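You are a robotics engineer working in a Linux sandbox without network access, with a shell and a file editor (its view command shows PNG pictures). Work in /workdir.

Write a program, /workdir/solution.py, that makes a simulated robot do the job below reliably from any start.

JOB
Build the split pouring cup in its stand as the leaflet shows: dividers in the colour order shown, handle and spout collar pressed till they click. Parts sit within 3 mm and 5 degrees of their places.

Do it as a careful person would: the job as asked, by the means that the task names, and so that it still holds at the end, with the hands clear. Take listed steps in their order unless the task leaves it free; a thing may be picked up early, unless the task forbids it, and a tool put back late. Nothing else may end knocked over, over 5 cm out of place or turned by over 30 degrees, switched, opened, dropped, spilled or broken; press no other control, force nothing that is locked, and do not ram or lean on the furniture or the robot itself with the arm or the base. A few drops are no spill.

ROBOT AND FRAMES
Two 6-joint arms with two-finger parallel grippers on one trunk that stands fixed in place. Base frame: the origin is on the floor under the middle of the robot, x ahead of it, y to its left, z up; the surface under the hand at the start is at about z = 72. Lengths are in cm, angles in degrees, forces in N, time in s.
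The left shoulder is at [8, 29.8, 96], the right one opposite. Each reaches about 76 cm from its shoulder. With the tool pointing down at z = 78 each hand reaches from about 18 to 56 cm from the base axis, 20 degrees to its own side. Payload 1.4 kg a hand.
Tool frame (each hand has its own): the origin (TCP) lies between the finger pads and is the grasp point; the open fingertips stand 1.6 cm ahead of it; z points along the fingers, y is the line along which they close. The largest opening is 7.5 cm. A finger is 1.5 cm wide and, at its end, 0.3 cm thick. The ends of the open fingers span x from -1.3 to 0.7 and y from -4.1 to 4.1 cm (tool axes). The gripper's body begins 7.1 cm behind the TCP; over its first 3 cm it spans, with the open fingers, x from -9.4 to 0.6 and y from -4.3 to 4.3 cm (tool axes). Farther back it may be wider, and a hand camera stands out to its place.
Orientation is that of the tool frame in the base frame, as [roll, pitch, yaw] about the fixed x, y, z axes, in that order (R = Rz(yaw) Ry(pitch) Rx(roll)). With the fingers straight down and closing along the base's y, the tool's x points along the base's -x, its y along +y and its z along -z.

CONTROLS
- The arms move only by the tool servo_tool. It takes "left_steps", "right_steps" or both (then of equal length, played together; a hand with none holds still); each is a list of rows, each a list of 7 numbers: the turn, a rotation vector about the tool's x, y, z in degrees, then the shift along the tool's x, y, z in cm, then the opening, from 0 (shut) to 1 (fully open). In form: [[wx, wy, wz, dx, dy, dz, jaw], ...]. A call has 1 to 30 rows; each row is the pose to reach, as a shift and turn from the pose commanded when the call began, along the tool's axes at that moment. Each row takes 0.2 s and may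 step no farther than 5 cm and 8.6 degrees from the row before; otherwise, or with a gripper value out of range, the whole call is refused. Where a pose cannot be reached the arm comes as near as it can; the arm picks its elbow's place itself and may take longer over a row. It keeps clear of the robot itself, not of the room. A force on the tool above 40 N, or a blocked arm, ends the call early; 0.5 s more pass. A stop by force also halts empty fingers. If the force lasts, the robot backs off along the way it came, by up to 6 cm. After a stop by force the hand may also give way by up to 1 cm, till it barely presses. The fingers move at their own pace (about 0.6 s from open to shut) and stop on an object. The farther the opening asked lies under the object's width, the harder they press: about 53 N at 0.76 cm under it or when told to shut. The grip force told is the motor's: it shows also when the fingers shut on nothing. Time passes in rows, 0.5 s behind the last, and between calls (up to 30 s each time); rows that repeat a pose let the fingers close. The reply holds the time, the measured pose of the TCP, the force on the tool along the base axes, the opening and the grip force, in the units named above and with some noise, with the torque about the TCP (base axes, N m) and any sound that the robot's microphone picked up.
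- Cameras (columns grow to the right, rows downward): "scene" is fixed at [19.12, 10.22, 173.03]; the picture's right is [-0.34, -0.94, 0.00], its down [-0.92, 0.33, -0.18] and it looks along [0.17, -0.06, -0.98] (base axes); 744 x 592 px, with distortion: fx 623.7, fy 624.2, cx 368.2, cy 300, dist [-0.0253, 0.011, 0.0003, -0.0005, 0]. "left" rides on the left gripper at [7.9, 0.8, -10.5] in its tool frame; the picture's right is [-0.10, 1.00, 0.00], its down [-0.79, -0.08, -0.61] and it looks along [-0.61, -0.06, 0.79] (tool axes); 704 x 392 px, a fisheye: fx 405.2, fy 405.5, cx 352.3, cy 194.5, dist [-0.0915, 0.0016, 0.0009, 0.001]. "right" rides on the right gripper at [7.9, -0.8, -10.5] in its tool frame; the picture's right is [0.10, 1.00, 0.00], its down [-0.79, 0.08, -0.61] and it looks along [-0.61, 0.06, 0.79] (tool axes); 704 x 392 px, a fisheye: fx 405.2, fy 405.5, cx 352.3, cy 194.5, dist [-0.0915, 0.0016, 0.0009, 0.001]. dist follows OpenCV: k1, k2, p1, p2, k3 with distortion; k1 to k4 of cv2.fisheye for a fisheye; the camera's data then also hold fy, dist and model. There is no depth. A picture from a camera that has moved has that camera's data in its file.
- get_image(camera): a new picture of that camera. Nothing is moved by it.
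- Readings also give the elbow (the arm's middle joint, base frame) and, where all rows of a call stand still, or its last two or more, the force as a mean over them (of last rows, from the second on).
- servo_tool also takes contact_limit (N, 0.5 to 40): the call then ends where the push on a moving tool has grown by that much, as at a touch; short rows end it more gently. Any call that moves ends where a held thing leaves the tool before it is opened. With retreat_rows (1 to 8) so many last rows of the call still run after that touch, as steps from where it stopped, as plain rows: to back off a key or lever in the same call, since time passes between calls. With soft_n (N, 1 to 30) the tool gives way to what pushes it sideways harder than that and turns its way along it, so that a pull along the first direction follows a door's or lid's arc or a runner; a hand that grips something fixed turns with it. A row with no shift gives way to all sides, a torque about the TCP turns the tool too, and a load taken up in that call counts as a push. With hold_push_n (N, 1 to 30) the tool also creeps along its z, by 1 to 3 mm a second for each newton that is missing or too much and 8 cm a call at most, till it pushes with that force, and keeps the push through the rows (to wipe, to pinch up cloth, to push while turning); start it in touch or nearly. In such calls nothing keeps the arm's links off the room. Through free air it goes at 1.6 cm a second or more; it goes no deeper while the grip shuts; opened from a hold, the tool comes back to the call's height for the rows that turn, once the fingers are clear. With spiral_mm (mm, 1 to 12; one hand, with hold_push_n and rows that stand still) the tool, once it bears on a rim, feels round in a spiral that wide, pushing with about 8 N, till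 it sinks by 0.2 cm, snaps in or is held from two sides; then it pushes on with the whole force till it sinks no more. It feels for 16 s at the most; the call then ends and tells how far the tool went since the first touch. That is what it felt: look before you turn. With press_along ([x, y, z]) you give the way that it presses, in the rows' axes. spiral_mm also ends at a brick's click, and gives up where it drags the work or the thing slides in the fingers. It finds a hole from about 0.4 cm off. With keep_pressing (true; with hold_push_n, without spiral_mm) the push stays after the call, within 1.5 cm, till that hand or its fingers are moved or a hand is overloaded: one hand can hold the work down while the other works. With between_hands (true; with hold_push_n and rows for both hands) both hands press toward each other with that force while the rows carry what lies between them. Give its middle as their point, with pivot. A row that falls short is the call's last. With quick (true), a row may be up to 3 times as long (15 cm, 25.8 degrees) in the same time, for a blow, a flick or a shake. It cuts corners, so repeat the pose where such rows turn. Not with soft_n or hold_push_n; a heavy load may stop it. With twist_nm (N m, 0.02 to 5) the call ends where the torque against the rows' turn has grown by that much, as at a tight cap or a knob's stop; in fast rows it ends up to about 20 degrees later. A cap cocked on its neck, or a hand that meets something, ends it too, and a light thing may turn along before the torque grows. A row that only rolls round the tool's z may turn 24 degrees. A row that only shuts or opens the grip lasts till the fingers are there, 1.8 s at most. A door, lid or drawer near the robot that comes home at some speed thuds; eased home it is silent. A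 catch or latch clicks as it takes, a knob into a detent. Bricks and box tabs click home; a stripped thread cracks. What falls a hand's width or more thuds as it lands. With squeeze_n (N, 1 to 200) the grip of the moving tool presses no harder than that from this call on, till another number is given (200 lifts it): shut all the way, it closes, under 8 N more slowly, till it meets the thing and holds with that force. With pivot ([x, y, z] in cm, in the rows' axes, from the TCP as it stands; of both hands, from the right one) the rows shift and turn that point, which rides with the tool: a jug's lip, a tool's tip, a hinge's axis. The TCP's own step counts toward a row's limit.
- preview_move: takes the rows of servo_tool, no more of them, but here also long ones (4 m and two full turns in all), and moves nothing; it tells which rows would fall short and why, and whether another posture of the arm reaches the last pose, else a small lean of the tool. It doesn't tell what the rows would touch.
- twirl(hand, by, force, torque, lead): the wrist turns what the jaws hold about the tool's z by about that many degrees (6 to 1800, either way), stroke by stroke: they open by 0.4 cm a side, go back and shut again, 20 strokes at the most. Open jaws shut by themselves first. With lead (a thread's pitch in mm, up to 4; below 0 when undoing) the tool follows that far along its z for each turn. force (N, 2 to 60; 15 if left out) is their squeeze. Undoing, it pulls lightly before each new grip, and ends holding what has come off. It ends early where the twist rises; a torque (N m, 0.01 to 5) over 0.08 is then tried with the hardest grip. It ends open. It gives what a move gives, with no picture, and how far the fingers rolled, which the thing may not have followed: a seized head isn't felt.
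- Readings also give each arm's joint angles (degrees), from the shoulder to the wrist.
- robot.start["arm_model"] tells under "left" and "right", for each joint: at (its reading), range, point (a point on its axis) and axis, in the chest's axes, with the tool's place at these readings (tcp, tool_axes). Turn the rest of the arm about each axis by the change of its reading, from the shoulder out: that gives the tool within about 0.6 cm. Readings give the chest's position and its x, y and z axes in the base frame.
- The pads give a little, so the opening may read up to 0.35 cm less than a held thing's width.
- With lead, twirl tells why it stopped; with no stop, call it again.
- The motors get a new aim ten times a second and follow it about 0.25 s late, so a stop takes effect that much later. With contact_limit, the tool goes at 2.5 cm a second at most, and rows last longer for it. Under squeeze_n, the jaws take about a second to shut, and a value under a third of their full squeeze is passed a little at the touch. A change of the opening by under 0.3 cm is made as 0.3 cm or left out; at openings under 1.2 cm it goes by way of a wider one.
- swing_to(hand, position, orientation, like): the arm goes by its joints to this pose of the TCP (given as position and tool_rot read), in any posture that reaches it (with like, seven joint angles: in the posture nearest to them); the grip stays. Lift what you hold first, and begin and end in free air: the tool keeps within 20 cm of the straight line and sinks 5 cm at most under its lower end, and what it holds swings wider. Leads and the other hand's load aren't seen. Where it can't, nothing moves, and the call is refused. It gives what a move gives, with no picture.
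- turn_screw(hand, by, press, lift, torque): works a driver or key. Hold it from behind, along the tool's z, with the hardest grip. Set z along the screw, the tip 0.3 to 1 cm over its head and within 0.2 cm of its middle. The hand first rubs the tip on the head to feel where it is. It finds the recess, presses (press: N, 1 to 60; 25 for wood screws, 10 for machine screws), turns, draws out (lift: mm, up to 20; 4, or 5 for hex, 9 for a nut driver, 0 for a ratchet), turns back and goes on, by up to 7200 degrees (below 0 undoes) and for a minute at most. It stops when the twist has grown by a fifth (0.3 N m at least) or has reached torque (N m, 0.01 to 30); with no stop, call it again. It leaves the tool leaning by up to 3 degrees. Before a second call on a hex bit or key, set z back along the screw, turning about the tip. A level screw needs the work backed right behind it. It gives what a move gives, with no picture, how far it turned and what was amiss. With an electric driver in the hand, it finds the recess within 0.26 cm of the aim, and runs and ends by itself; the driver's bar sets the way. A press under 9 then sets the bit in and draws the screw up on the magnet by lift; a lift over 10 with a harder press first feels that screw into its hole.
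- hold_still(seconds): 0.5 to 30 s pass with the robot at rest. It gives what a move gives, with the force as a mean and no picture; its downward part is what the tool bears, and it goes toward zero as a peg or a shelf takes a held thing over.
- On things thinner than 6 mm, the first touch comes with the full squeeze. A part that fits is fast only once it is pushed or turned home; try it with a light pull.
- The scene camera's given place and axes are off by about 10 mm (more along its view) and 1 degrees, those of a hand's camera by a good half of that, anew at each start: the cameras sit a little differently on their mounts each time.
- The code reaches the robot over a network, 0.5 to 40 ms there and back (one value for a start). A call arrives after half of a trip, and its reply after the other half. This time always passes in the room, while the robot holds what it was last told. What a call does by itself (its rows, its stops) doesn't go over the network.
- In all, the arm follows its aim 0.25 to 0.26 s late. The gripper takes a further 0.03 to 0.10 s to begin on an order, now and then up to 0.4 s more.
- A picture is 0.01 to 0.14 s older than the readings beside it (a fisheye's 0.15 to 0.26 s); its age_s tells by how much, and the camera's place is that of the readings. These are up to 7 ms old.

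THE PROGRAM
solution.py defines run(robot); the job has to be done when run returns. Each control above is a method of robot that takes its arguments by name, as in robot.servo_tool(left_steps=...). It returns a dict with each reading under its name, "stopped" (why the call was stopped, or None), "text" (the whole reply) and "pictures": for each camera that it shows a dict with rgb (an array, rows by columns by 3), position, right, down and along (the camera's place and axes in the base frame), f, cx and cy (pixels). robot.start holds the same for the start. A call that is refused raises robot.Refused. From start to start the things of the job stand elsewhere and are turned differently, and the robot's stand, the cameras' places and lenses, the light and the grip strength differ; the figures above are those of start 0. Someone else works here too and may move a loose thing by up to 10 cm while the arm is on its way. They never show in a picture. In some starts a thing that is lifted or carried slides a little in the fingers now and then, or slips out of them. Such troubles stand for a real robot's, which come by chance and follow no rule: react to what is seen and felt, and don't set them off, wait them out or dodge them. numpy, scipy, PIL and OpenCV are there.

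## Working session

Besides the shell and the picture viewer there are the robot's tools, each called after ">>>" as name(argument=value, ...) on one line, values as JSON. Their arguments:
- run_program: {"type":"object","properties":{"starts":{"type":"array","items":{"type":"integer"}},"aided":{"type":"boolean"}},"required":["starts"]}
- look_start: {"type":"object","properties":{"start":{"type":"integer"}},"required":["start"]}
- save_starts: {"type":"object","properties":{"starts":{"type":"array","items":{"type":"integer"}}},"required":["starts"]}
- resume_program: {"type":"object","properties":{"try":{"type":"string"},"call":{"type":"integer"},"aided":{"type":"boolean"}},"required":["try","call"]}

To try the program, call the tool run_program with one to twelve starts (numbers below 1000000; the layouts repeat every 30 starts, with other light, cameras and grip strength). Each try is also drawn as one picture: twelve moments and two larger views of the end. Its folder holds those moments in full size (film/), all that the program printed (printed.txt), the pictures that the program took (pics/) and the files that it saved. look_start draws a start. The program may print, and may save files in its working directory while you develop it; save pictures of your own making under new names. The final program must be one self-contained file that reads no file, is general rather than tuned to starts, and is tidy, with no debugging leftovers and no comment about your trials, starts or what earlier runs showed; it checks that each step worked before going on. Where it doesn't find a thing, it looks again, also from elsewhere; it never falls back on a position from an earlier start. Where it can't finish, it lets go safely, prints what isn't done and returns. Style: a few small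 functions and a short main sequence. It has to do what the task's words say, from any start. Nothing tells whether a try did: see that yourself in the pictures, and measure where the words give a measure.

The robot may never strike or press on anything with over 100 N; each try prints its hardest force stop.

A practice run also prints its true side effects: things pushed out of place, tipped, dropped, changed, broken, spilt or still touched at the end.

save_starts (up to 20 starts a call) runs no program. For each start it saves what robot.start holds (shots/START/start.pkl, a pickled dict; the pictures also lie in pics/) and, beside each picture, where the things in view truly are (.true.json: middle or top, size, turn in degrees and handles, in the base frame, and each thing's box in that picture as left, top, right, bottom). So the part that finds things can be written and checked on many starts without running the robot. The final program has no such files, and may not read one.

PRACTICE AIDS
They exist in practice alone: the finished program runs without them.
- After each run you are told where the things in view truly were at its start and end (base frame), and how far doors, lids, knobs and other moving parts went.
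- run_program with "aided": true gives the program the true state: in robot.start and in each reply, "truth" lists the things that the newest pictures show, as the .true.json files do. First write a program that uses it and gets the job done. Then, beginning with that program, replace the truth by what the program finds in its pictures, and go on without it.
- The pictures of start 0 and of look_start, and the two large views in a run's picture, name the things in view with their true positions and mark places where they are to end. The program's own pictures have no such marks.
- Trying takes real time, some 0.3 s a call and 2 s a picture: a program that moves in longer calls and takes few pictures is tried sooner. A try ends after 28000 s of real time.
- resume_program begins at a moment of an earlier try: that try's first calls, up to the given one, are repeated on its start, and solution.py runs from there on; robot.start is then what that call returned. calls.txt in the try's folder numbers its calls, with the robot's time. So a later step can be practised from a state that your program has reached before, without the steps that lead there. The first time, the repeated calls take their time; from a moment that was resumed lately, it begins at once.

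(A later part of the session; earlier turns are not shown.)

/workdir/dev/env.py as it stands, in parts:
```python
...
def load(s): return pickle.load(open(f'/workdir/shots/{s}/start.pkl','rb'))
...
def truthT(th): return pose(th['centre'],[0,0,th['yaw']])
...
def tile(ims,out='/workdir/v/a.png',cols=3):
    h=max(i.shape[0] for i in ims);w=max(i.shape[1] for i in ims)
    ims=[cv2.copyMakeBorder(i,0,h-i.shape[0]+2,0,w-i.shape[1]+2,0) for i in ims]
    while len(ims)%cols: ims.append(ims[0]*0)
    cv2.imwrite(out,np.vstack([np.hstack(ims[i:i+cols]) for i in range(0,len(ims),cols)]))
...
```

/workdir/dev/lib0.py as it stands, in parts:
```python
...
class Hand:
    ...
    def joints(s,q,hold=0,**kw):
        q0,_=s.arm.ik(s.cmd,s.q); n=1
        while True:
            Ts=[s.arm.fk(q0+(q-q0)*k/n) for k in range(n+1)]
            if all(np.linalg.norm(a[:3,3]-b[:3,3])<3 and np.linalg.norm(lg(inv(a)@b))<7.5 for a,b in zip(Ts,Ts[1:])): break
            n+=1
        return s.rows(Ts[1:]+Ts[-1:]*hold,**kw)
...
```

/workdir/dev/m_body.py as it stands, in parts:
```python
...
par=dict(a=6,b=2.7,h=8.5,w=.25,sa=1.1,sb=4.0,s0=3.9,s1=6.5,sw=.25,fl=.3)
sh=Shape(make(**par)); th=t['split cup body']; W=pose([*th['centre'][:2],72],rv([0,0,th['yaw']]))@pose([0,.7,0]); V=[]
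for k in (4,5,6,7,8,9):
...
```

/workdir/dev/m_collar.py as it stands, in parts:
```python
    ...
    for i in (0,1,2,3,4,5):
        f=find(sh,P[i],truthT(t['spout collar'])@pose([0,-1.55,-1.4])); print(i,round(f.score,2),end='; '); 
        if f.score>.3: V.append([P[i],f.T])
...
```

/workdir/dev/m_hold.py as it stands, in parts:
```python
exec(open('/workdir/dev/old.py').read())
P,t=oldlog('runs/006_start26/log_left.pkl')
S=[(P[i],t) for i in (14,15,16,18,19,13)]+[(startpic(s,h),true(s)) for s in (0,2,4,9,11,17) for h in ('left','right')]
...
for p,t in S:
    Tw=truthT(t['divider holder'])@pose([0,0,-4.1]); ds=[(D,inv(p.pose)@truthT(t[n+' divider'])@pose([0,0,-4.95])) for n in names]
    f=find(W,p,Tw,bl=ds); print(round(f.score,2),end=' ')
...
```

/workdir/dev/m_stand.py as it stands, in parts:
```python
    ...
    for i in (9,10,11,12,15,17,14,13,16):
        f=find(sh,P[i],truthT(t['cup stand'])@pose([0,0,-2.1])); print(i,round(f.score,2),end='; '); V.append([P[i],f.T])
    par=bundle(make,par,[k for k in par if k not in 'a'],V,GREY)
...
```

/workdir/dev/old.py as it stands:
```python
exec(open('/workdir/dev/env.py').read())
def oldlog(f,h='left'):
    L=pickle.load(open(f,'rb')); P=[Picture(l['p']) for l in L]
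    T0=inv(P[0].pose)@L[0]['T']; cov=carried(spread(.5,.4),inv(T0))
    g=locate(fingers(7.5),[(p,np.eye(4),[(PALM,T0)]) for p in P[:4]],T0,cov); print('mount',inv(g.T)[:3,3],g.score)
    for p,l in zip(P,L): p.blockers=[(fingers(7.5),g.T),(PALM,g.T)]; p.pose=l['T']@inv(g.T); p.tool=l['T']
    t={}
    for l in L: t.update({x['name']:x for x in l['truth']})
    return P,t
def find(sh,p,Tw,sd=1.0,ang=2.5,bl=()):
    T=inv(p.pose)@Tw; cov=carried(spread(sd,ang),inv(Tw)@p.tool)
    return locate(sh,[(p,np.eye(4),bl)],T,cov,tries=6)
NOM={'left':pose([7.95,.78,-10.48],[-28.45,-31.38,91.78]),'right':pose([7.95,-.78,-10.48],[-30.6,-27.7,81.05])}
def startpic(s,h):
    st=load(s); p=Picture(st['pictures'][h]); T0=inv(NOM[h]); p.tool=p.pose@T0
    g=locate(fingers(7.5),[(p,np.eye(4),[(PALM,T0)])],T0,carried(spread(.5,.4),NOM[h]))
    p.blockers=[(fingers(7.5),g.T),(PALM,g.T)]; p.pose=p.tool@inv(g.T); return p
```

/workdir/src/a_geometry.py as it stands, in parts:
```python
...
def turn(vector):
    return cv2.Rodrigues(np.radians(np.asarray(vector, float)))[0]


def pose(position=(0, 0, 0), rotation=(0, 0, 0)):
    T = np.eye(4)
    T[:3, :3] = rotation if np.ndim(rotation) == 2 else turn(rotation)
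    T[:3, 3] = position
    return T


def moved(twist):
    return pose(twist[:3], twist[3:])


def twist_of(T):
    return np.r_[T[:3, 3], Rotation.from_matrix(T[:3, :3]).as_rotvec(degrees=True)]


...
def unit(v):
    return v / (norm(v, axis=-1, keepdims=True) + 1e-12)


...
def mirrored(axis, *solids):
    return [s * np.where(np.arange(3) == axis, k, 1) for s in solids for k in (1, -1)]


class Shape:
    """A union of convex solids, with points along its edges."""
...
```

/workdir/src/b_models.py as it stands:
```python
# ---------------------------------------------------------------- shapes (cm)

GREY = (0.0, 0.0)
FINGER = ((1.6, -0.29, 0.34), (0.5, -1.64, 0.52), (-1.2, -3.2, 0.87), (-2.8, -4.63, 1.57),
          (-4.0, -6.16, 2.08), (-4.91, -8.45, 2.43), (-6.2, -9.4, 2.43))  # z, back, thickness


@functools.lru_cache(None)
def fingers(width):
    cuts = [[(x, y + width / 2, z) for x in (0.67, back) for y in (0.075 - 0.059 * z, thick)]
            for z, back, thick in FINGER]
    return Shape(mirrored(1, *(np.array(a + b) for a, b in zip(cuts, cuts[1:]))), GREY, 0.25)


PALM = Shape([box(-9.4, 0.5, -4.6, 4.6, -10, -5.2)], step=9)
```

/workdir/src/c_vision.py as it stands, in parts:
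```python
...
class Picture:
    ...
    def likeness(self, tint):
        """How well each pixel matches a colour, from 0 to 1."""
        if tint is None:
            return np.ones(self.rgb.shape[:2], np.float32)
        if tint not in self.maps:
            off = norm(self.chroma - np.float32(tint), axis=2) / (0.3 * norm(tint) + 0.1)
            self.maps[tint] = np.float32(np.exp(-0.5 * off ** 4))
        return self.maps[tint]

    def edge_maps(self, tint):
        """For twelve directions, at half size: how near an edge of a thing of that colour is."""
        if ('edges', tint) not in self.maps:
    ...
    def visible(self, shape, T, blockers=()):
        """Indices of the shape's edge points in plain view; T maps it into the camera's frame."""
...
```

View /workdir/v/a.png

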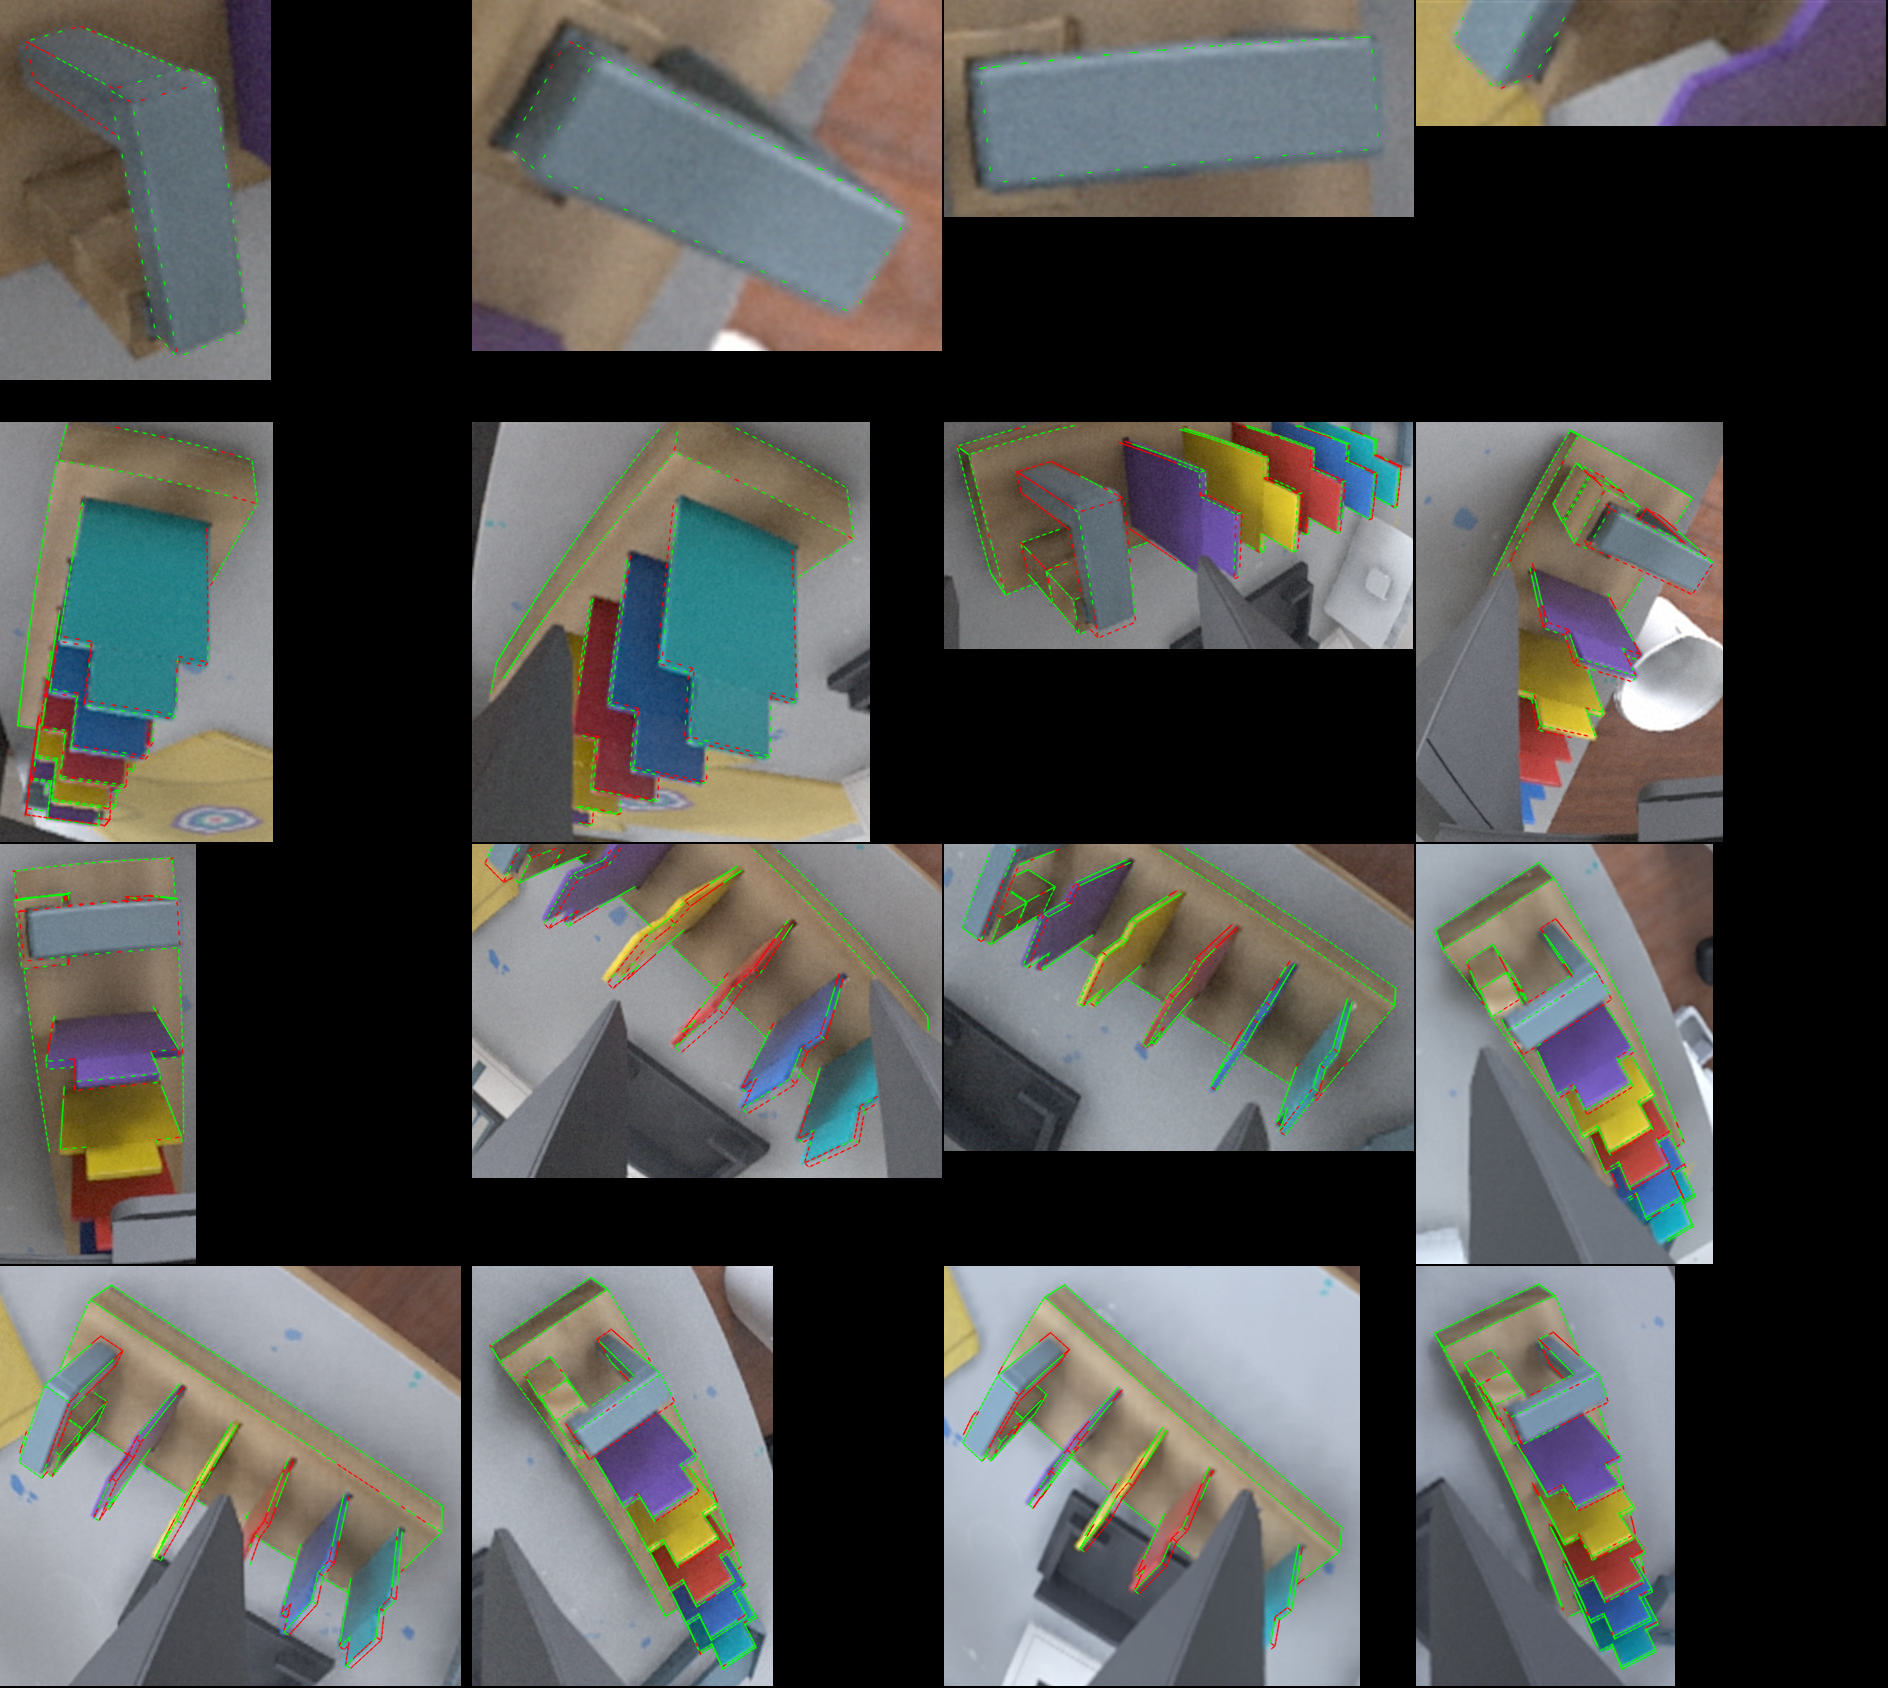

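```bash
cd /workdir; cat >> src/b_models.py <<'E'


def prism(corners, z0, z1):
    return np.array([(x, y, z) for x, y in corners for z in (z0, z1)], float)


def make_body():
    walls = (mirrored(0, box(5.75, 6, -2.7, 2.7, 0.17, 8.5)) + mirrored(1, box(-5.75, 5.75, 2.45, 2.7, 0.17, 8.5))
             + [box(-5.75, 5.75, -2.45, 2.45, 0.17, 0.42)])
    socket = mirrored(0, box(0.88, 1.13, -3.96, -2.7, 4, 6.58)) + [box(-0.88, 0.88, -3.96, -3.71, 4, 6.58)]
    return Shape(walls + socket, GREY)


def make_collar():
    frame = ([box(-6.25, 6.25, -2.93, -2.7, 0, 2.3), box(-6.25, 6.25, 2.7, 2.93, 0, 1.0)]
             + mirrored(0, box(6.02, 6.25, -2.7, 2.93, 0, 2.3), box(5.75, 6.02, -2.7, 2.7, 0.92, 1.0))
             + mirrored(1, box(-5.75, 5.75, 2.44, 2.7, 0.92, 1.0)))
    wing = np.vstack([prism([(6.25, 2.95), (6.1, 2.76)], 1, 2.3), prism([(1.48, 6.2), (1.33, 6.0)], 1.8, 2.8)])
    plate = np.vstack([prism([(6, 2.93), (-6, 2.93)], 0.8, 1), prism([(1.33, 6.15), (-1.33, 6.15)], 1.8, 2)])
    return Shape(frame + mirrored(0, wing) + [plate], SLATE)


SLATE, WOOD = (-0.19, 0.1), (0.19, -0.27)
TINTS = {'teal': (-1.15, 0.04), 'blue': (-0.7, 0.6), 'red': (1.15, -0.18), 'yellow': (0.2, -1.3), 'purple': (0.34, 0.68)}
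SHAPES = {
    'body': make_body(),
    'collar': make_collar(),
    'stand': Shape([box(-7.6, 7.6, -4.26, 4.26, 0, 0.85), box(-6.7, 6.7, 2.83, 3.42, 0.85, 3.9)] + mirrored(
        0, box(6.18, 6.7, -3.38, 2.83, 0.85, 2.3), box(3.54, 6.18, -3.38, -2.84, 0.85, 2.3)), GREY),
    'holder': Shape([box(-11.8, 11.8, -3.6, 3.6, 0, 2.56), box(8.12, 10.48, 1.28, 2.92, 2.56, 8.2)], WOOD),
    'handle': Shape([box(-0.8, 0.8, -4.6, 0.4, 2.5, 3.5), box(-0.68, 0.68, -4.6, -3.6, -2.5, 2.5),
                     box(-0.8, 0.8, -0.4, 0.4, 0, 2.5)], SLATE, 0.25),
    **{colour: Shape([box(-0.15, 0.15, -2.35, 2.35, 0, 7.9), box(-0.15, 0.15, -1.35, 1.35, 7.9, 9.9)], tint)
       for colour, tint in TINTS.items()},
}
E
python3 - <<'E'
s=open('/workdir/src/c_vision.py').read()
a=s.index("        if tint is None:\n            return np.ones"); b=s.index("        return self.maps[tint]\n")
s=s[:a]+'''        if tint not in self.maps:
            off = self.chroma - np.float32(tint)
            along = off @ np.float32(unit(np.array(tint)))
            across = ((off ** 2).sum(2) - along ** 2) / (0.08 + 0.2 * norm(tint)) ** 2
            along /= 0.6 * norm(tint) + 0.03
            self.maps[tint] = np.exp(-0.5 * (across ** 2 + along ** 4)).astype(np.float32)
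'''+s[b:]
open('/workdir/src/c_vision.py','w').write(s)
E
cat > dev/m_err.py <<'E'
exec(open('/workdir/dev/old.py').read())
sys.path.insert(0,'/workdir/dev'); import kin
from scipy.optimize import least_squares
OFF={'body':('split cup body',[0,.65,-4.25]),'collar':('spout collar',[0,-1.6,-1.4]),'stand':('cup stand',[0,0,-2.1]),'holder':('divider holder',[0,0,-4.1])}
for run,s in (('006_start26',26),('005_start3',3)):
    P,t=oldlog(f'runs/{run}/log_left.pkl'); L=pickle.load(open(f'runs/{run}/log_left.pkl','rb')); arm=kin.Arm(load(s),'left'); obs=[]
    if s==3: P=P[:4]; t={x['name']:x for l in L[:4] for x in l['truth']}
    W={n:truthT(t[k])@pose(o) for n,(k,o) in OFF.items()}
    for i,p in enumerate(P):
        for n in OFF:
            T=inv(p.pose)@W[n]; bl=[(SHAPES[m],inv(p.pose)@W[m]) for m in OFF if m!=n]+[(SHAPES['teal'],inv(p.pose)@truthT(t[c+' divider'])@pose([0,0,-4.95])) for c in TINTS]
            if len(p.visible(SHAPES[n],T,bl))<110: continue
            f=find(SHAPES[n],p,W[n],bl=bl)
            if f.score>.5: obs.append((i,n,inv(p.tool)@p.pose@f.T,f.cov,p.tool,L[i]['q'])); print(i,n,round(f.score,2),twist_of(inv(p.tool)@W[n]@inv(obs[-1][2])),L[i]['q'])
    names=list(OFF)
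    def model(x,T,q):
        F,Jm,_=arm.fk(q,True); d=Jm@x[:6]; return pose(T[:3,3]+d[:3]+x[6:9],turn(d[3:])@T[:3,:3])@moved(x[9:15])
    def res(x):
        r=[x[:6]/3,x[6:9]/.3,x[9:15]/[.1,.1,.1,.3,.3,.3]]
        for k in range(4): r.append(x[15+3*k:][:3]/[.1,.1,.4])
        for i,n,G,cov,T,q in obs:
            y=x[15+3*names.index(n):][:3]; e=twist_of(inv(W[n]@pose([y[0],y[1],0],[0,0,y[2]]))@model(x,T,q)@G); r.append(e/[.1,.1,.1,.4,.4,.4])
        return np.concatenate(r)
    x=least_squares(res,np.zeros(27),loss='soft_l1'); print(x.x); print(np.c_[[o[0] for o in obs],x.fun[27:].reshape(-1,6)*[.1,.1,.1,.4,.4,.4]])
E
time python3 dev/m_err.py
```

```text
mount [  7.02   0.69 -10.19] 0.6154175597579181
0 body 0.77 [ 0.03 -0.21 -0.06 -1.32 -0.74 -0.17] [ 5.7 50.8 73.7 42.8 90.3  3.5]
0 collar 0.52 [-0.14 -0.32 -0.12 -2.02  0.09  0.05] [ 5.7 50.8 73.7 42.8 90.3  3.5]
1 collar 0.6 [ 0.11 -0.01  0.27 -0.31 -3.09 -0.18] [-10.2  51.3  83.5  40.7  62.7 101.9]
2 stand 0.57 [-0.69 -0.16 -0.33  0.8   1.36  0.84] [  3.1  56.9  61.7  59.3  75.3 -82.2]
2 holder 0.81 [-0.28  0.11  0.14  0.03  2.24  0.33] [  3.1  56.9  61.7  59.3  75.3 -82.2]
3 collar 0.66 [-0.06 -0.13  0.    0.69 -1.69 -0.47] [  7.4  60.5  54.9  66.9 103.5 101.4]
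4 body 0.74 [-0.05  0.05 -0.47  0.35  1.8  -0.61] [  31.5   69.6   33.    66.4  114.7 -110.2]
4 collar 0.64 [ 0.04  0.25 -0.13  0.97  1.48 -0.5 ] [  31.5   69.6   33.    66.4  114.7 -110.2]
4 stand 0.52 [-0.02  0.    0.27  0.23  0.29 -0.05] [  31.5   69.6   33.    66.4  114.7 -110.2]
5 body 0.67 [-0.12  0.36  0.28  2.43 -1.26  0.5 ] [  7.3  69.5  33.4  66.7  65.8 112. ]
5 stand 0.63 [-0.85 -0.9  -0.48 -1.05  1.9  -1.66] [  7.3  69.5  33.4  66.7  65.8 112. ]
5 holder 0.65 [ 0.41  0.31  0.17  1.16 -1.76  1.27] [  7.3  69.5  33.4  66.7  65.8 112. ]
6 body 0.73 [ 0.05 -0.07 -0.16 -2.05 -0.54 -0.39] [20.3 65.3 33.9 58.4 92.1 -4.3]
6 stand 0.52 [-0.3  -0.18  0.68 -1.22  0.94  0.43] [20.3 65.3 33.9 58.4 92.1 -4.3]
7 body 0.67 [-0.32 -0.21 -0.1  -1.21  2.01 -0.09] [ 18.5  66.4  31.3  66.1  80.1 -81. ]
7 stand 0.54 [-0.03 -0.03  0.33  0.16  0.96  0.28] [ 18.5  66.4  31.3  66.1  80.1 -81. ]
7 holder 0.63 [ 1.36  0.57 -1.06 -1.75 -4.29 -1.17] [ 18.5  66.4  31.3  66.1  80.1 -81. ]
8 body 0.72 [-0.06  0.   -0.15  1.08 -1.58 -0.65] [ 22.8  67.1  32.2  69.2 107.6 113.7]
8 collar 0.61 [-0.24 -0.55 -0.28 -0.1  -0.66 -1.09] [ 22.8  67.1  32.2  69.2 107.6 113.7]
9 body 0.77 [-0.2  -0.05 -0.02 -2.21  0.03 -0.5 ] [37.3 65.8 41.3 64.5 93.4 -9.5]
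9 stand 0.61 [ 0.01  0.07  0.17 -1.89 -0.   -0.  ] [37.3 65.8 41.3 64.5 93.4 -9.5]
10 stand 0.56 [-0.13  0.13  0.72  0.59 -2.81  0.25] [ 23.9  60.5  59.8  56.8  69.6 106.7]
10 holder 0.65 [-0.33  0.06  0.58  0.19 -1.66  0.01] [ 23.9  60.5  59.8  56.8  69.6 106.7]
11 stand 0.63 [-0.04 -0.14  0.32 -0.46  1.84 -0.11] [ 34.6  69.2  33.8  75.1  80.5 -98.8]
11 holder 0.55 [-0.16  0.16 -0.15  0.01  2.25  0.39] [ 34.6  69.2  33.8  75.1  80.5 -98.8]
12 stand 0.64 [-0.16 -0.07  0.41 -0.26 -2.05  0.  ] [36.6 70.8 31.9 75.6 99.1 86.6]
13 stand 0.6 [ 0.09 -0.09 -0.26 -2.6  -0.03 -0.23] [ 19.5  24.6 107.1  46.4  70.1  13.6]
13 holder 0.65 [-0.12  0.05  0.07 -2.16 -0.47  0.69] [ 19.5  24.6 107.1  46.4  70.1  13.6]
14 stand 0.58 [0.14 0.39 0.15 0.93 2.33 0.65] [  13.4   45.4   74.6   76.    66.2 -113.7]
14 holder 0.66 [ 0.01  0.25 -0.02  0.47  2.35  0.86] [  13.4   45.4   74.6   76.    66.2 -113.7]
15 body 0.75 [-0.09  0.08  0.29 -0.58  1.94  0.49] [  9.6  36.6  93.3  57.4  58.5 -96.2]
15 stand 0.55 [0.16 0.13 0.13 0.06 2.1  0.65] [  9.6  36.6  93.3  57.4  58.5 -96.2]
15 holder 0.77 [-0.01  0.16  0.04  0.27  2.07  0.9 ] [  9.6  36.6  93.3  57.4  58.5 -96.2]
16 body 0.81 [-0.49 -0.94  0.65 -3.63 -1.5  -0.79] [ 67.9  32.7  99.9  52.5 113.2  11.9]
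16 stand 0.55 [-0.51 -0.26 -0.01 -2.27 -0.49 -0.18] [ 67.9  32.7  99.9  52.5 113.2  11.9]
17 stand 0.54 [ 0.04 -0.36  0.3   1.85 -1.46 -0.6 ] [ 69.   41.4  85.3  75.7 118.8 113.8]
18 stand 0.56 [-0.06 -0.17  0.42  1.82 -1.78  0.18] [ 40.4  33.2  95.   67.7  77.7 113.1]
18 holder 0.61 [-0.09 -0.18  0.23  1.75 -2.07  0.7 ] [ 40.4  33.2  95.   67.7  77.7 113.1]
19 stand 0.63 [-0.19 -0.17  0.22 -0.94 -2.15  0.  ] [ 34.8  33.1 101.3  56.8  70.5  70.5]
19 holder 0.56 [-0.32 -0.15  0.33 -0.92 -2.17  0.54] [ 34.8  33.1 101.3  56.8  70.5  70.5]
[ 0.43  0.25 -0.36 -0.19  1.89  0.32 -0.17 -0.16  0.03 -0.07 -0.03 -0.04 -0.04  0.02  0.02  0.01  0.04 -0.41  0.08  0.04 -0.36  0.02  0.06  0.03  0.07 -0.05  0.37]
[[ 0.   -0.2   0.08 -0.22 -0.23  0.61  0.24]
 [ 0.    0.12  0.13 -0.09 -0.42 -0.28  0.25]
 [ 1.    0.02  0.04 -0.11 -1.45 -0.53  0.36]
 [ 2.   -0.91  0.05 -0.83  0.32  1.14  0.92]
 [ 2.   -0.14 -0.05  0.03  0.56  0.18 -0.11]
 [ 3.   -0.11 -0.01  0.    0.14  0.05 -0.14]
 [ 4.    0.04  0.02 -0.05  0.03  0.14 -0.18]
 [ 4.   -0.02 -0.09  0.12 -0.44 -0.48 -0.4 ]
 [ 4.   -0.02  0.05  0.16  0.18  1.58 -0.01]
 [ 5.   -0.03 -0.11 -0.07 -1.69  0.29 -0.04]
 [ 5.    0.36 -0.37 -1.72 -1.71  3.92 -0.87]
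 [ 5.   -0.1   0.1   0.05 -0.2  -0.85  0.4 ]
 [ 6.    0.15  0.01 -0.08 -0.39  0.18 -0.1 ]
 [ 6.   -0.06 -0.13  0.41  0.9   0.79  0.43]
 [ 7.   -0.08  0.05 -0.04 -0.63  0.05 -0.02]
 [ 7.   -0.17  0.07  0.1   0.13  0.94  0.42]
 [ 7.    0.46 -0.31 -1.41 -5.03  3.78 -0.33]
 [ 8.    0.09  0.05 -0.05 -0.15  0.12 -0.23]
 [ 8.    0.06 -0.   -0.12  0.52 -1.38 -0.64]
 [ 9.    0.24 -0.02 -0.05 -0.21 -0.09 -0.23]
 [ 9.    0.17  0.14  0.22 -0.02  0.02 -0.13]
 [10.   -0.08  0.16  0.41  0.64 -0.86  0.07]
 [10.   -0.11  0.3   0.2   0.27  0.38 -0.41]
 [11.   -0.01  0.05  0.38 -0.45  0.08 -0.37]
 [11.    0.04  0.01 -0.06  0.02 -0.36 -0.17]
 [12.    0.2   0.12  0.34  0.46 -0.13 -0.18]
 [13.   -0.04  0.38 -0.09  0.97 -0.22 -0.23]
 [13.   -0.06  0.17 -0.06  0.16 -0.28  0.13]
 [14.   -0.01 -0.33  0.26  0.09 -0.36  0.53]
 [14.    0.12 -0.16  0.08 -0.33 -0.53  0.18]
 [15.   -0.29 -0.16 -0.18 -0.69  0.33  0.27]
 [15.    0.01 -0.13  0.08 -0.2  -0.25  0.31]
 [15.   -0.   -0.   -0.02 -0.15 -0.2   0.29]
 [16.    0.    0.04 -0.26 -2.02  0.17  0.01]
 [16.   -0.01  0.02  0.19  0.13 -0.46 -0.29]
 [17.    0.15 -0.05  0.31 -0.81  0.25 -0.09]
 [18.    0.   -0.13 -0.11 -0.76 -0.46 -0.06]
 [18.    0.08 -0.12 -0.02 -0.59 -0.64  0.19]
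 [19.    0.05 -0.03  0.02  0.37 -0.32 -0.05]
 [19.    0.07  0.01  0.08  0.2  -0.24  0.11]]Traceback (most recent call last):
  File "/workdir/dev/m_err.py", line 6, in <module>
    P,t=oldlog(f'runs/{run}/log_left.pkl'); L=pickle.load(open(f'runs/{run}/log_left.pkl','rb')); arm=kin.Arm(load(s),'left'); obs=[]
        ~~~~~~^^^^^^^^^^^^^^^^^^^^^^^^^^^^
  File "<string>", line 3, in oldlog
KeyError: 'p'

real	0m14.054s
user	0m14.352s
sys	0m0.312s
```

```bash
cd /workdir; cat > src/d_arm.py <<'E'
# ---------------------------------------------------------------- arms
# Joints: heading, shoulder, elbow, wrist pitch, wrist yaw, roll (degrees).

UPPER_ARM, FOREARM, ELBOW_BEND, WRIST_LINK = 26.4, 25.22, 13.76, 7.39
WRIST = np.array([-4.4, 0, -16.62])
DOWN = np.diag([-1.0, 1, -1])
LOWEST, HIGHEST = np.array([-110, -40, 30, -70, -65, -115]), np.array([110, 105, 150, 76, 65, 115])
FRICTION = np.array([0.25, 0.9, 0.5, 0.45, 0.35, 0.4])


def forward(base, joints):
    """Tool poses, and places of the elbow and the two wrist joints."""
    q = np.radians(np.atleast_2d(joints))
    out = np.c_[np.cos(q[:, 0]), np.sin(q[:, 0]), 0 * q[:, 0]]
    pitch = np.cumsum(q[:, 1:4], 1) - np.radians([0, ELBOW_BEND, 0])
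    links = np.sin(pitch)[..., None] * out[:, None] + np.cos(pitch)[..., None] * [0, 0, 1]
    places = base + 2 * out[:, None] + np.cumsum(links * [[UPPER_ARM], [FOREARM], [WRIST_LINK]], 1)
    R = (Rotation.from_euler('ZYX', np.c_[q[:, 0], pitch[:, 2] - np.pi, q[:, 4]])
         * Rotation.from_rotvec(q[:, 5:] * [0, 0, 1])).as_matrix() @ DOWN
    T = np.tile(np.eye(4), (len(q), 1, 1))
    T[:, :3, :3], T[:, :3, 3] = R, places[:, 2] - R @ WRIST
    return T.reshape(*np.shape(joints)[:-1], 4, 4), places


def inverse(base, T):
    """Joint angles for tool poses. Out of reach, the elbow angle falls below its limit."""
    wrist = T[..., :3, 3] + T[..., :3, :3] @ WRIST - base
    heading = np.arctan2(wrist[..., 1], wrist[..., 0])
    c, s, M = np.cos(heading)[..., None], np.sin(heading)[..., None], T[..., :3, :3] @ DOWN
    out, side = c * M[..., 0, :] + s * M[..., 1, :], c * M[..., 1, :] - s * M[..., 0, :]
    pitch = np.arctan2(out[..., 2], M[..., 2, 2]) + np.pi
    r = np.hypot(wrist[..., 0], wrist[..., 1]) - 2 - WRIST_LINK * np.sin(pitch)
    z = wrist[..., 2] - WRIST_LINK * np.cos(pitch)
    cosine = (r ** 2 + z ** 2 - UPPER_ARM ** 2 - FOREARM ** 2) / (2 * UPPER_ARM * FOREARM)
    bend = np.arccos(cosine.clip(-1, 1)) - (cosine - 1).clip(0)
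    shoulder = np.arctan2(r, z) - np.arctan2(FOREARM * np.sin(bend), UPPER_ARM + FOREARM * np.cos(bend))
    elbow = bend + np.radians(ELBOW_BEND)
    return np.degrees(np.stack([heading, shoulder, elbow, pitch - shoulder - elbow, -np.arcsin(side[..., 2].clip(-1, 1)),
                                np.arctan2(side[..., 0], side[..., 1])], -1))


def slack(joints):
    """Degrees left to the nearest joint limit."""
    return np.minimum(joints - LOWEST, HIGHEST - joints).min(-1)


def between(a, b, count):
    """Poses along the straight way from a to b, without a."""
    spin = twist_of(b @ inv(a))[3:]
    return np.array([pose(a[:3, 3] + k * (b - a)[:3, 3], turn(k * spin) @ a[:3, :3])
                     for k in np.arange(1, count + 1) / count])
E
cat > dev/t_ik.py <<'E'
exec(open('/workdir/dev/env.py').read())
for h,b in (('left',[6,30,96]),('right',[6,-30,96])):
  for l in pickle.load(open(f'runs/008_start26/log_{h}.pkl','rb'))[-2:]+(pickle.load(open('runs/006_start26/log_left.pkl','rb'))[::4] if h=='left' else []):
    q=inverse(np.array(b),l['T']); print(q,l['q'],abs(forward(np.array(b),q)[0]-l['T']).max().round(6))
print(l['r']['text'])
E
python3 dev/t_ik.py
cat > solution.py <<'E'
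exec(open('/workdir/dev/env.py').read())
def run(robot):
    base=np.array([6,30,96.]); S=dict(r=robot.start)
    def rd(): return pose(S['r']['left_position'],Rotation.from_euler('xyz',S['r']['left_tool_rot'],degrees=True).as_matrix())
    S['c']=inverse(base,rd()); log=[]
    def send(qs,**kw):
        c=forward(base,S['c'])[0]; q0=inverse(base,rd())
        S['r']=robot.servo_tool(left_steps=[[*map(float,np.roll(twist_of(inv(c)@T),3)),1.0] for T in forward(base,np.array(qs))[0]],**kw); S['c']=np.array(qs[-1])
        log.append((np.array(qs),q0,inverse(base,rd()),S['r']['left_contact_force']))
        if S['r']['stopped']: print(S['r']['stopped']); S['c']=inverse(base,rd())
    def go(q,n,hold=0): send([S['c']+(q-S['c'])*k/n for k in range(1,n+1)]+[q]*hold)
    rng=np.random.default_rng(1)
    for T0 in (pose([56,15,96],turn([0,0,-35])@turn([0,-42,0])@DOWN),pose([42,20,92],turn([0,0,-35])@turn([0,-30,0])@DOWN)):
        go(inverse(base,T0),20); way=np.zeros(6)
        for k in range(8):
            T=pose(rng.normal(size=3)*(.2 if k%2 else 1.))@T0@pose(rotation=rng.normal(size=3)*.5); qd=inverse(base,T); out=[]
            for it in range(7):
                q=inverse(base,rd()); e=qd-q; sg=np.sign(e)*(abs(e)>.06); flip=(sg!=0)&(sg!=way)
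                go(S['c']+e*abs(sg)+flip*(sg-way)*FRICTION*.7,2 if it==0 else 1); way=np.where(sg!=0,sg,way)
                x=twist_of(inv(T)@rd()); out.append('%.2f/%.1f'%(norm(x[:3]),norm(x[3:])))
            print(*out,S['c']-inverse(base,rd()))
        for j in range(6):
            for d in [.1]*12+[-.1]*24:
                if T0[0,3]<50 and j in (1,2,3) or T0[0,3]>50 and j in (0,1,2,4): go(S['c']+np.eye(6)[j]*d*(2 if j in (1,2) else 1),1)
    pickle.dump(log,open('log.pkl','wb'))
E
```

```text
[-0.26 39.11 72.34 38.55 -0.12  0.31] [ 0.3 39.1 72.3 38.6 89.9  0.3] 0.0
[-0.24 39.13 72.3  38.57 -0.13  0.3 ] [ 0.3 39.1 72.3 38.6 89.9  0.3] 0.0
[-5.7  50.77 73.87 42.66  0.29  3.51] [ 5.7 50.8 73.7 42.8 90.3  3.5] 0.0
[ -31.55   69.83   32.67   66.58   24.73 -110.2 ] [  31.5   69.6   33.    66.4  114.7 -110.2] 0.0
[-22.82  66.93  32.7   68.85  17.58 113.7 ] [ 22.8  67.1  32.2  69.2 107.6 113.7] 0.0
[-36.58  70.96  31.75  75.66   9.02  86.56] [36.6 70.8 31.9 75.6 99.1 86.6] 0.0
[-67.93  32.73  99.93  52.48  23.17  11.9 ] [ 67.9  32.7  99.9  52.5 113.2  11.9] 0.0
[ 39.34  -6.52 126.78  -4.27  14.02  18.47] [ 39.3  -6.5 126.8  -4.3  75.9 -18.5] 0.0
[ 61.95 -16.38 139.    -5.43  -0.7   -1.03] [ 61.9 -16.5 139.1  -5.4  90.7   1. ] 0.0
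t: 58.9
left_position: [30.46, 12.29, 93.36]
left_tool_rot: [-172.5, -5.8, -90.7]
left_contact_force: [2.0, -2.0, -0.2]
left_mean force: [1.89, -0.7, 0.3]
left_ft_torque: [0.05, -0.01, -0.02]
left_width: 0.31
left_grip_force: 0.0
left_joint angles: [27.5, -5.6, 0.0, 122.3, 54.0, 88.2, 117.3]
left_elbow: [5.51, 30.31, 122.29]
right_position: [23.87, 3.27, 98.29]
right_tool_rot: [178.7, 62.8, -120.3]
right_contact_force: [1.7, 2.0, 0.9]
right_mean force: [1.82, 1.91, 1.0]
right_ft_torque: [-0.04, 0.01, 0.02]
right_width: 7.46
right_grip_force: 0.0
right_joint angles: [61.9, -16.5, 0.0, 139.1, -5.4, 90.7, 1.0]
right_elbow: [3.41, -34.78, 121.3]
right joints allow a turn about the tool's z of: [120.0, -120.0]
chest position: [-0.02, 0.0, 96.01]
chest axes: [[1.0, 0.0, 0.0], [0.0, 1.0, 0.0], [0.0, 0.0, 1.0]]
```

>>> run_program(starts=[1], aided=true)

```text
start 1: the program ran to its end; ended at 273 s after 366 calls; force stops 0; side effects: none; picture: runs/009_start1/film.png
truly, at the start (base frame, cm): split cup body middle [65.9, 11.9, 76.2], turned -25.0 degrees; blue divider middle [45.6, 18.0, 77.5], turned -138.0 degrees; yellow divider middle [40.2, 13.2, 77.5], turned -138.0 degrees; purple divider middle [37.5, 10.8, 77.5], turned -138.0 degrees; teal divider middle [48.3, 20.4, 77.5], turned -138.0 degrees; red divider middle [42.9, 15.6, 77.5], turned -138.0 degrees; cup handle middle [34.1, 7.7, 78.1], turned -138.0 degrees; spout collar middle [60.7, 31.1, 73.4], turned -108.0 degrees; divider holder middle [41.0, 13.9, 76.1], turned -138.0 degrees; cup stand middle [52.7, 2.5, 74.1], turned -135.0 degrees; yellow painting t-shirt middle [22.2, -29.9, 72.2], its own corners (two of the hem, then the upper outer ends) [[26.8, -58.1,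 72.2], [50.4, -34.6, 72.2], [31.9, -4.0, 72.3], [-3.8, -39.7, 72.3]], the middle of its top edge [7.9, -15.6, 72.2], 100% lying open
truly, at the end (base frame, cm): split cup body middle [65.9, 11.9, 76.2], turned -25.0 degrees; blue divider middle [45.6, 18.0, 77.5], turned -138.0 degrees; yellow divider middle [40.2, 13.2, 77.5], turned -138.0 degrees; purple divider middle [37.5, 10.8, 77.5], turned -138.0 degrees; teal divider middle [48.3, 20.4, 77.5], turned -138.0 degrees; red divider middle [42.9, 15.6, 77.5], turned -138.0 degrees; cup handle middle [34.1, 7.7, 78.1], turned -138.0 degrees; spout collar middle [60.7, 31.1, 73.4], turned -108.0 degrees; divider holder middle [41.0, 13.9, 76.1], turned -138.0 degrees; cup stand middle [52.7, 2.5, 74.1], turned -135.0 degrees; yellow painting t-shirt middle [22.2, -29.9, 72.2], its own corners (two of the hem, then the upper outer ends) [[26.8, -58.1, 72.2], [50.4, -34.6, 72.2], [31.9, -4.0, 72.3], [-3.8, -39.7, 72.3]], the middle of its top edge [7.9, -15.6, 72.2], 100% lying open; split cup leaflet middle [73.8, -7.3, 85.3], turned -135.0 degrees
0.51/0.7 0.33/0.2 0.13/0.2 0.15/0.2 0.13/0.2 0.14/0.1 0.16/0.1 [-0.05  0.43  0.71 -0.77  0.26  0.1 ]
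0.45/0.4 0.12/0.4 0.13/0.2 0.13/0.2 0.10/0.2 0.16/0.1 0.10/0.1 [ 0.01  0.54 -1.    0.64 -0.15 -0.08]
0.25/0.2 0.14/0.3 0.11/0.2 0.11/0.1 0.14/0.2 0.22/0.4 0.14/0.2 [-0.17 -1.07  0.66 -1.1  -0.23 -0.14]
0.38/1.1 0.26/0.3 0.22/0.3 0.15/0.1 0.25/0.5 0.11/0.2 0.12/0.2 [-0.28 -0.69 -0.63  0.51 -0.2  -0.2 ]
0.16/0.2 0.08/0.1 0.15/0.2 0.09/0.2 0.12/0.3 0.22/0.5 0.09/0.2 [ 0.11  0.59  0.22  0.17 -0.37 -0.23]
0.19/0.4 0.08/0.2 0.15/0.3 0.19/0.1 0.10/0.1 0.12/0.3 0.32/0.2 [-0.02 -0.44 -0.04 -0.1  -0.31 -0.21]
0.24/0.4 0.09/0.2 0.12/0.3 0.08/0.2 0.09/0.2 0.22/0.5 0.17/0.4 [-0.2   0.23  0.8  -1.12 -0.35 -0.19]
0.12/0.5 0.04/0.3 0.14/0.2 0.14/0.1 0.14/0.4 0.10/0.1 0.09/0.1 [ 0.17  0.68 -0.8   0.39  0.32 -0.18]
0.62/0.8 0.08/0.2 0.07/0.3 0.07/0.1 0.11/0.1 0.07/0.2 0.07/0.2 [-0.21 -0.65  0.13 -0.03  0.45 -0.31]
0.19/0.1 0.11/0.2 0.15/0.3 0.25/0.2 0.17/0.2 0.11/0.0 0.11/0.1 [-0.15  0.72 -0.83 -0.25 -0.03  0.55]
0.27/0.3 0.24/0.4 0.21/0.3 0.20/0.4 0.25/0.4 0.09/0.1 0.10/0.2 [ 0.12 -0.64 -0.57  0.41 -0.05 -0.08]
0.13/0.5 0.13/0.5 0.06/0.3 0.29/0.6 0.10/0.2 0.40/0.8 0.13/0.1 [-0.09 -0.69 -0.71 -0.42  0.42  0.3 ]
0.60/0.9 0.07/0.2 0.18/0.3 0.08/0.1 0.07/0.3 0.08/0.1 0.12/0.3 [ 0.12  0.37 -0.33  0.21 -0.18  0.05]
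0.35/0.7 0.15/0.4 0.08/0.3 0.11/0.3 0.18/0.4 0.15/0.4 0.21/0.4 [ 0.05  0.44  0.45  0.17 -0.06 -0.13]
0.28/0.5 0.07/0.3 0.20/0.7 0.13/0.2 0.15/0.3 0.07/0.2 0.15/0.3 [-0.04 -0.79 -0.05  0.19  0.37  0.31]
0.20/0.5 0.09/0.2 0.08/0.3 0.05/0.2 0.16/0.3 0.12/0.2 0.09/0.1 [-0.07  0.69  0.34 -0.53 -0.17 -0.18]
```

```bash
cd /workdir; python3 - <<'E'
exec(open('/workdir/dev/env.py').read())
L=pickle.load(open('runs/009_start1/log.pkl','rb'))
k=1+56
for j in (0,1,2,4):
    seg=L[k:k+36]; k+=36
    c=np.array([s[0][-1] for s in seg]); q=np.array([s[2] for s in seg])
    print('joint',j); print(' cmd',(c[:,j]-c[0,j])[::1].round(1)); print(' got',(q[:,j]-c[0,j]).round(2)); print(' others moved',np.abs(np.diff(q,axis=0)).mean(0))
k+=57
for j in (1,2,3):
    seg=L[k:k+36]; k+=36
    c=np.array([s[0][-1] for s in seg]); q=np.array([s[2] for s in seg])
    print('joint',j); print(' got',(q[:,j]-c[0,j]).round(2)); print(' others moved',np.abs(np.diff(q,axis=0)).mean(0))
print()
for s0,s in zip(L[0:16],L[1:17]): print(s[0][-1]-s0[0][-1],s[2]-s[1],s[0][-1]-s[2])
E
```

```text
joint 0
 cmd [ 0.   0.1  0.2  0.3  0.4  0.5  0.6  0.7  0.8  0.9  1.   1.1  1.   0.9  0.8  0.7  0.6  0.5  0.4  0.3  0.2  0.1  0.  -0.1 -0.2 -0.3 -0.4 -0.5 -0.6 -0.7 -0.8 -0.9 -1.
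 -1.1 -1.2 -1.3]
 got [-0.23 -0.23 -0.17 -0.02  0.01  0.23  0.37  0.53  0.6   0.69  0.76  0.83  0.79  0.75  0.75  0.67  0.67  0.66  0.57  0.47  0.4   0.31  0.19  0.08  0.02 -0.15 -0.15 -0.31
 -0.41 -0.41 -0.54 -0.7  -0.92 -0.92 -0.93 -1.11]
 others moved [0.09 0.03 0.05 0.04 0.05 0.04]
joint 1
 cmd [ 0.   0.2  0.4  0.6  0.8  1.   1.2  1.4  1.6  1.8  2.   2.2  2.   1.8  1.6  1.4  1.2  1.   0.8  0.6  0.4  0.2  0.  -0.2 -0.4 -0.6 -0.8 -1.  -1.2 -1.4 -1.6 -1.8 -2.
 -2.2 -2.4 -2.6]
 got [-0.5  -0.47 -0.21 -0.2  -0.2   0.06  0.33  0.35  0.93  0.91  1.37  1.39  1.38  1.38  1.36  1.36  1.36  1.24  1.24  1.27  1.22  1.22  1.07  0.74  0.76  0.07  0.1  -0.06
 -0.04 -0.47 -0.75 -0.94 -0.96 -1.58 -1.55 -1.65]
 others moved [0.02 0.15 0.08 0.07 0.03 0.02]
joint 2
 cmd [ 0.   0.2  0.4  0.6  0.8  1.   1.2  1.4  1.6  1.8  2.   2.2  2.   1.8  1.6  1.4  1.2  1.   0.8  0.6  0.4  0.2  0.  -0.2 -0.4 -0.6 -0.8 -1.  -1.2 -1.4 -1.6 -1.8 -2.
 -2.2 -2.4 -2.6]
 got [-0.03  0.22  0.51  0.68  0.69  0.69  0.86  1.31  1.15  1.17  1.46  1.95  1.9   1.86  1.67  1.51  1.49  0.96  1.1   0.68  0.53  0.2  -0.01 -0.13 -0.14 -0.41 -0.73 -0.67
 -1.12 -1.13 -1.42 -1.68 -1.73 -1.71 -1.56 -2.22]
 others moved [0.03 0.05 0.21 0.1  0.03 0.03]
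joint 4
 cmd [ 0.   0.1  0.2  0.3  0.4  0.5  0.6  0.7  0.8  0.9  1.   1.1  1.   0.9  0.8  0.7  0.6  0.5  0.4  0.3  0.2  0.1  0.  -0.1 -0.2 -0.3 -0.4 -0.5 -0.6 -0.7 -0.8 -0.9 -1.
 -1.1 -1.2 -1.3]
 got [ 0.04 -0.02 -0.02 -0.02 -0.02  0.02  0.29  0.35  0.24  0.63  0.72  0.72  0.72  0.72  0.72  0.65  0.67  0.67  0.71  0.2   0.23  0.23  0.23 -0.16 -0.18 -0.24 -0.24 -0.25
 -0.25 -0.53 -0.53 -0.56 -0.91 -0.79 -0.79 -0.77]
 others moved [0.04 0.02 0.04 0.03 0.08 0.03]
joint 1
 got [-0.74 -0.57 -0.14 -0.12  0.19  0.39  0.39  0.54  1.12  1.21  1.35  1.58  1.58  1.59  1.52  1.5   1.51  1.5   1.29  1.22  1.1   1.09  0.41  0.41  0.26 -0.05 -0.33 -0.43
 -0.73 -0.93 -1.4  -1.42 -1.52 -1.9  -1.9  -1.95]
 others moved [0.03 0.17 0.04 0.05 0.04 0.04]
joint 2
 got [-0.07  0.12  0.11  0.42  0.59  0.74  1.03  1.17  1.65  1.66  1.78  1.82  1.84  1.73  1.82  1.78  1.75  1.57  1.43  1.1   1.06  0.67  0.73  0.71  0.26  0.17 -0.26 -0.31
 -0.49 -0.71 -0.94 -0.95 -1.21 -1.45 -1.77 -1.99]
 others moved [0.04 0.04 0.17 0.06 0.04 0.04]
joint 3
 got [-0.06 -0.06 -0.04 -0.17 -0.04 -0.17 -0.17  0.26  0.26  0.28  0.28  0.44  0.66  0.73  0.75  0.78  0.78  0.68  0.68  0.68  0.56  0.58  0.62  0.56  0.05  0.06  0.06  0.05
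  0.07  0.09 -0.66 -0.67 -0.67 -0.64 -0.64 -0.62]
 others moved [0.02 0.02 0.04 0.09 0.03 0.02]

[ 0.76  1.72 -2.44  0.99 -0.4  -1.68] [ 0.28  1.63 -2.16  0.11 -0.44 -1.61] [ 0.24  0.7  -0.69 -0.07 -0.35 -0.54]
[ 0.3  -1.81  0.77  0.56  0.78  0.77] [ 0.36 -0.19  0.22 -0.08  0.15  0.19] [ 0.18 -0.93 -0.15  0.57  0.28  0.03]
[ 0.   -0.36 -0.86  0.64  0.13  0.  ] [-0.03 -0.26 -0.39  0.67  0.27 -0.06] [ 0.21 -1.03 -0.61  0.55  0.14  0.09]
[ 0.   -0.1   0.93  0.   -0.63  0.07] [ 0.09 -0.25  0.2   0.07 -0.4   0.01] [ 0.12 -0.88  0.12  0.47 -0.09  0.16]
[-0.47  1.41  0.   -0.73  0.75  0.07] [-0.22  0.19 -0.26  0.2   0.27 -0.02] [-0.12  0.33  0.38 -0.46  0.4   0.24]
[ 0.46  0.    0.3  -0.3   0.    0.08] [ 0.21 -0.05  0.08 -0.05  0.06  0.07] [ 0.13  0.38  0.6  -0.71  0.34  0.26]
[-0.45  0.    0.22 -0.25  0.    0.  ] [-0.27 -0.05  0.11 -0.19  0.08  0.16] [-0.05  0.43  0.71 -0.77  0.26  0.1 ]
[-0.52 -1.96  2.03 -1.56 -1.08  0.39] [-0.2  -0.38  2.09 -1.53 -0.57  0.18] [-0.37 -1.15  0.65 -0.8  -0.24  0.31]
[-0.32 -0.32  0.    0.    0.    0.22] [-0.4  -0.6   0.29 -0.45  0.02  0.12] [-0.29 -0.86  0.36 -0.35 -0.26  0.41]
[ 0.43  1.55 -1.05  1.05  0.    0.1 ] [ 0.22  0.11 -0.14  0.17 -0.11  0.02] [-0.08  0.57 -0.55  0.53 -0.15  0.48]
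[-0.49  0.17 -0.21  0.25  0.56  0.07] [-0.25  0.49 -0.62  0.52  0.12  0.01] [-0.32  0.25 -0.15  0.25  0.3   0.55]
[ 0.46 -1.58  1.1  -0.91  0.    0.06] [ 0.17 -0.51  0.79 -0.5   0.02  0.15] [-0.03 -0.81  0.17 -0.16  0.27  0.46]
[-0.41  1.46 -1.08  0.85 -0.55 -0.65] [-0.16  0.12 -0.08  0.1  -0.09 -0.06] [-0.29  0.52 -0.83  0.6  -0.19 -0.12]
[ 0.45  0.08 -0.3   0.13  0.    0.  ] [ 0.15  0.06 -0.14  0.09 -0.03 -0.04] [ 0.01  0.54 -1.    0.64 -0.15 -0.08]
[-0.85 -2.34  3.45 -2.45  0.7   1.34] [-0.55 -0.7   1.61 -0.89  0.29  0.86] [-0.29 -1.1   0.84 -0.92  0.26  0.4 ]
[ 0.   -0.38  1.14 -0.93 -0.57 -0.63] [-0.07 -0.64  1.54 -1.28 -0.16 -0.08] [-0.22 -0.84  0.44 -0.57 -0.16 -0.15]
```

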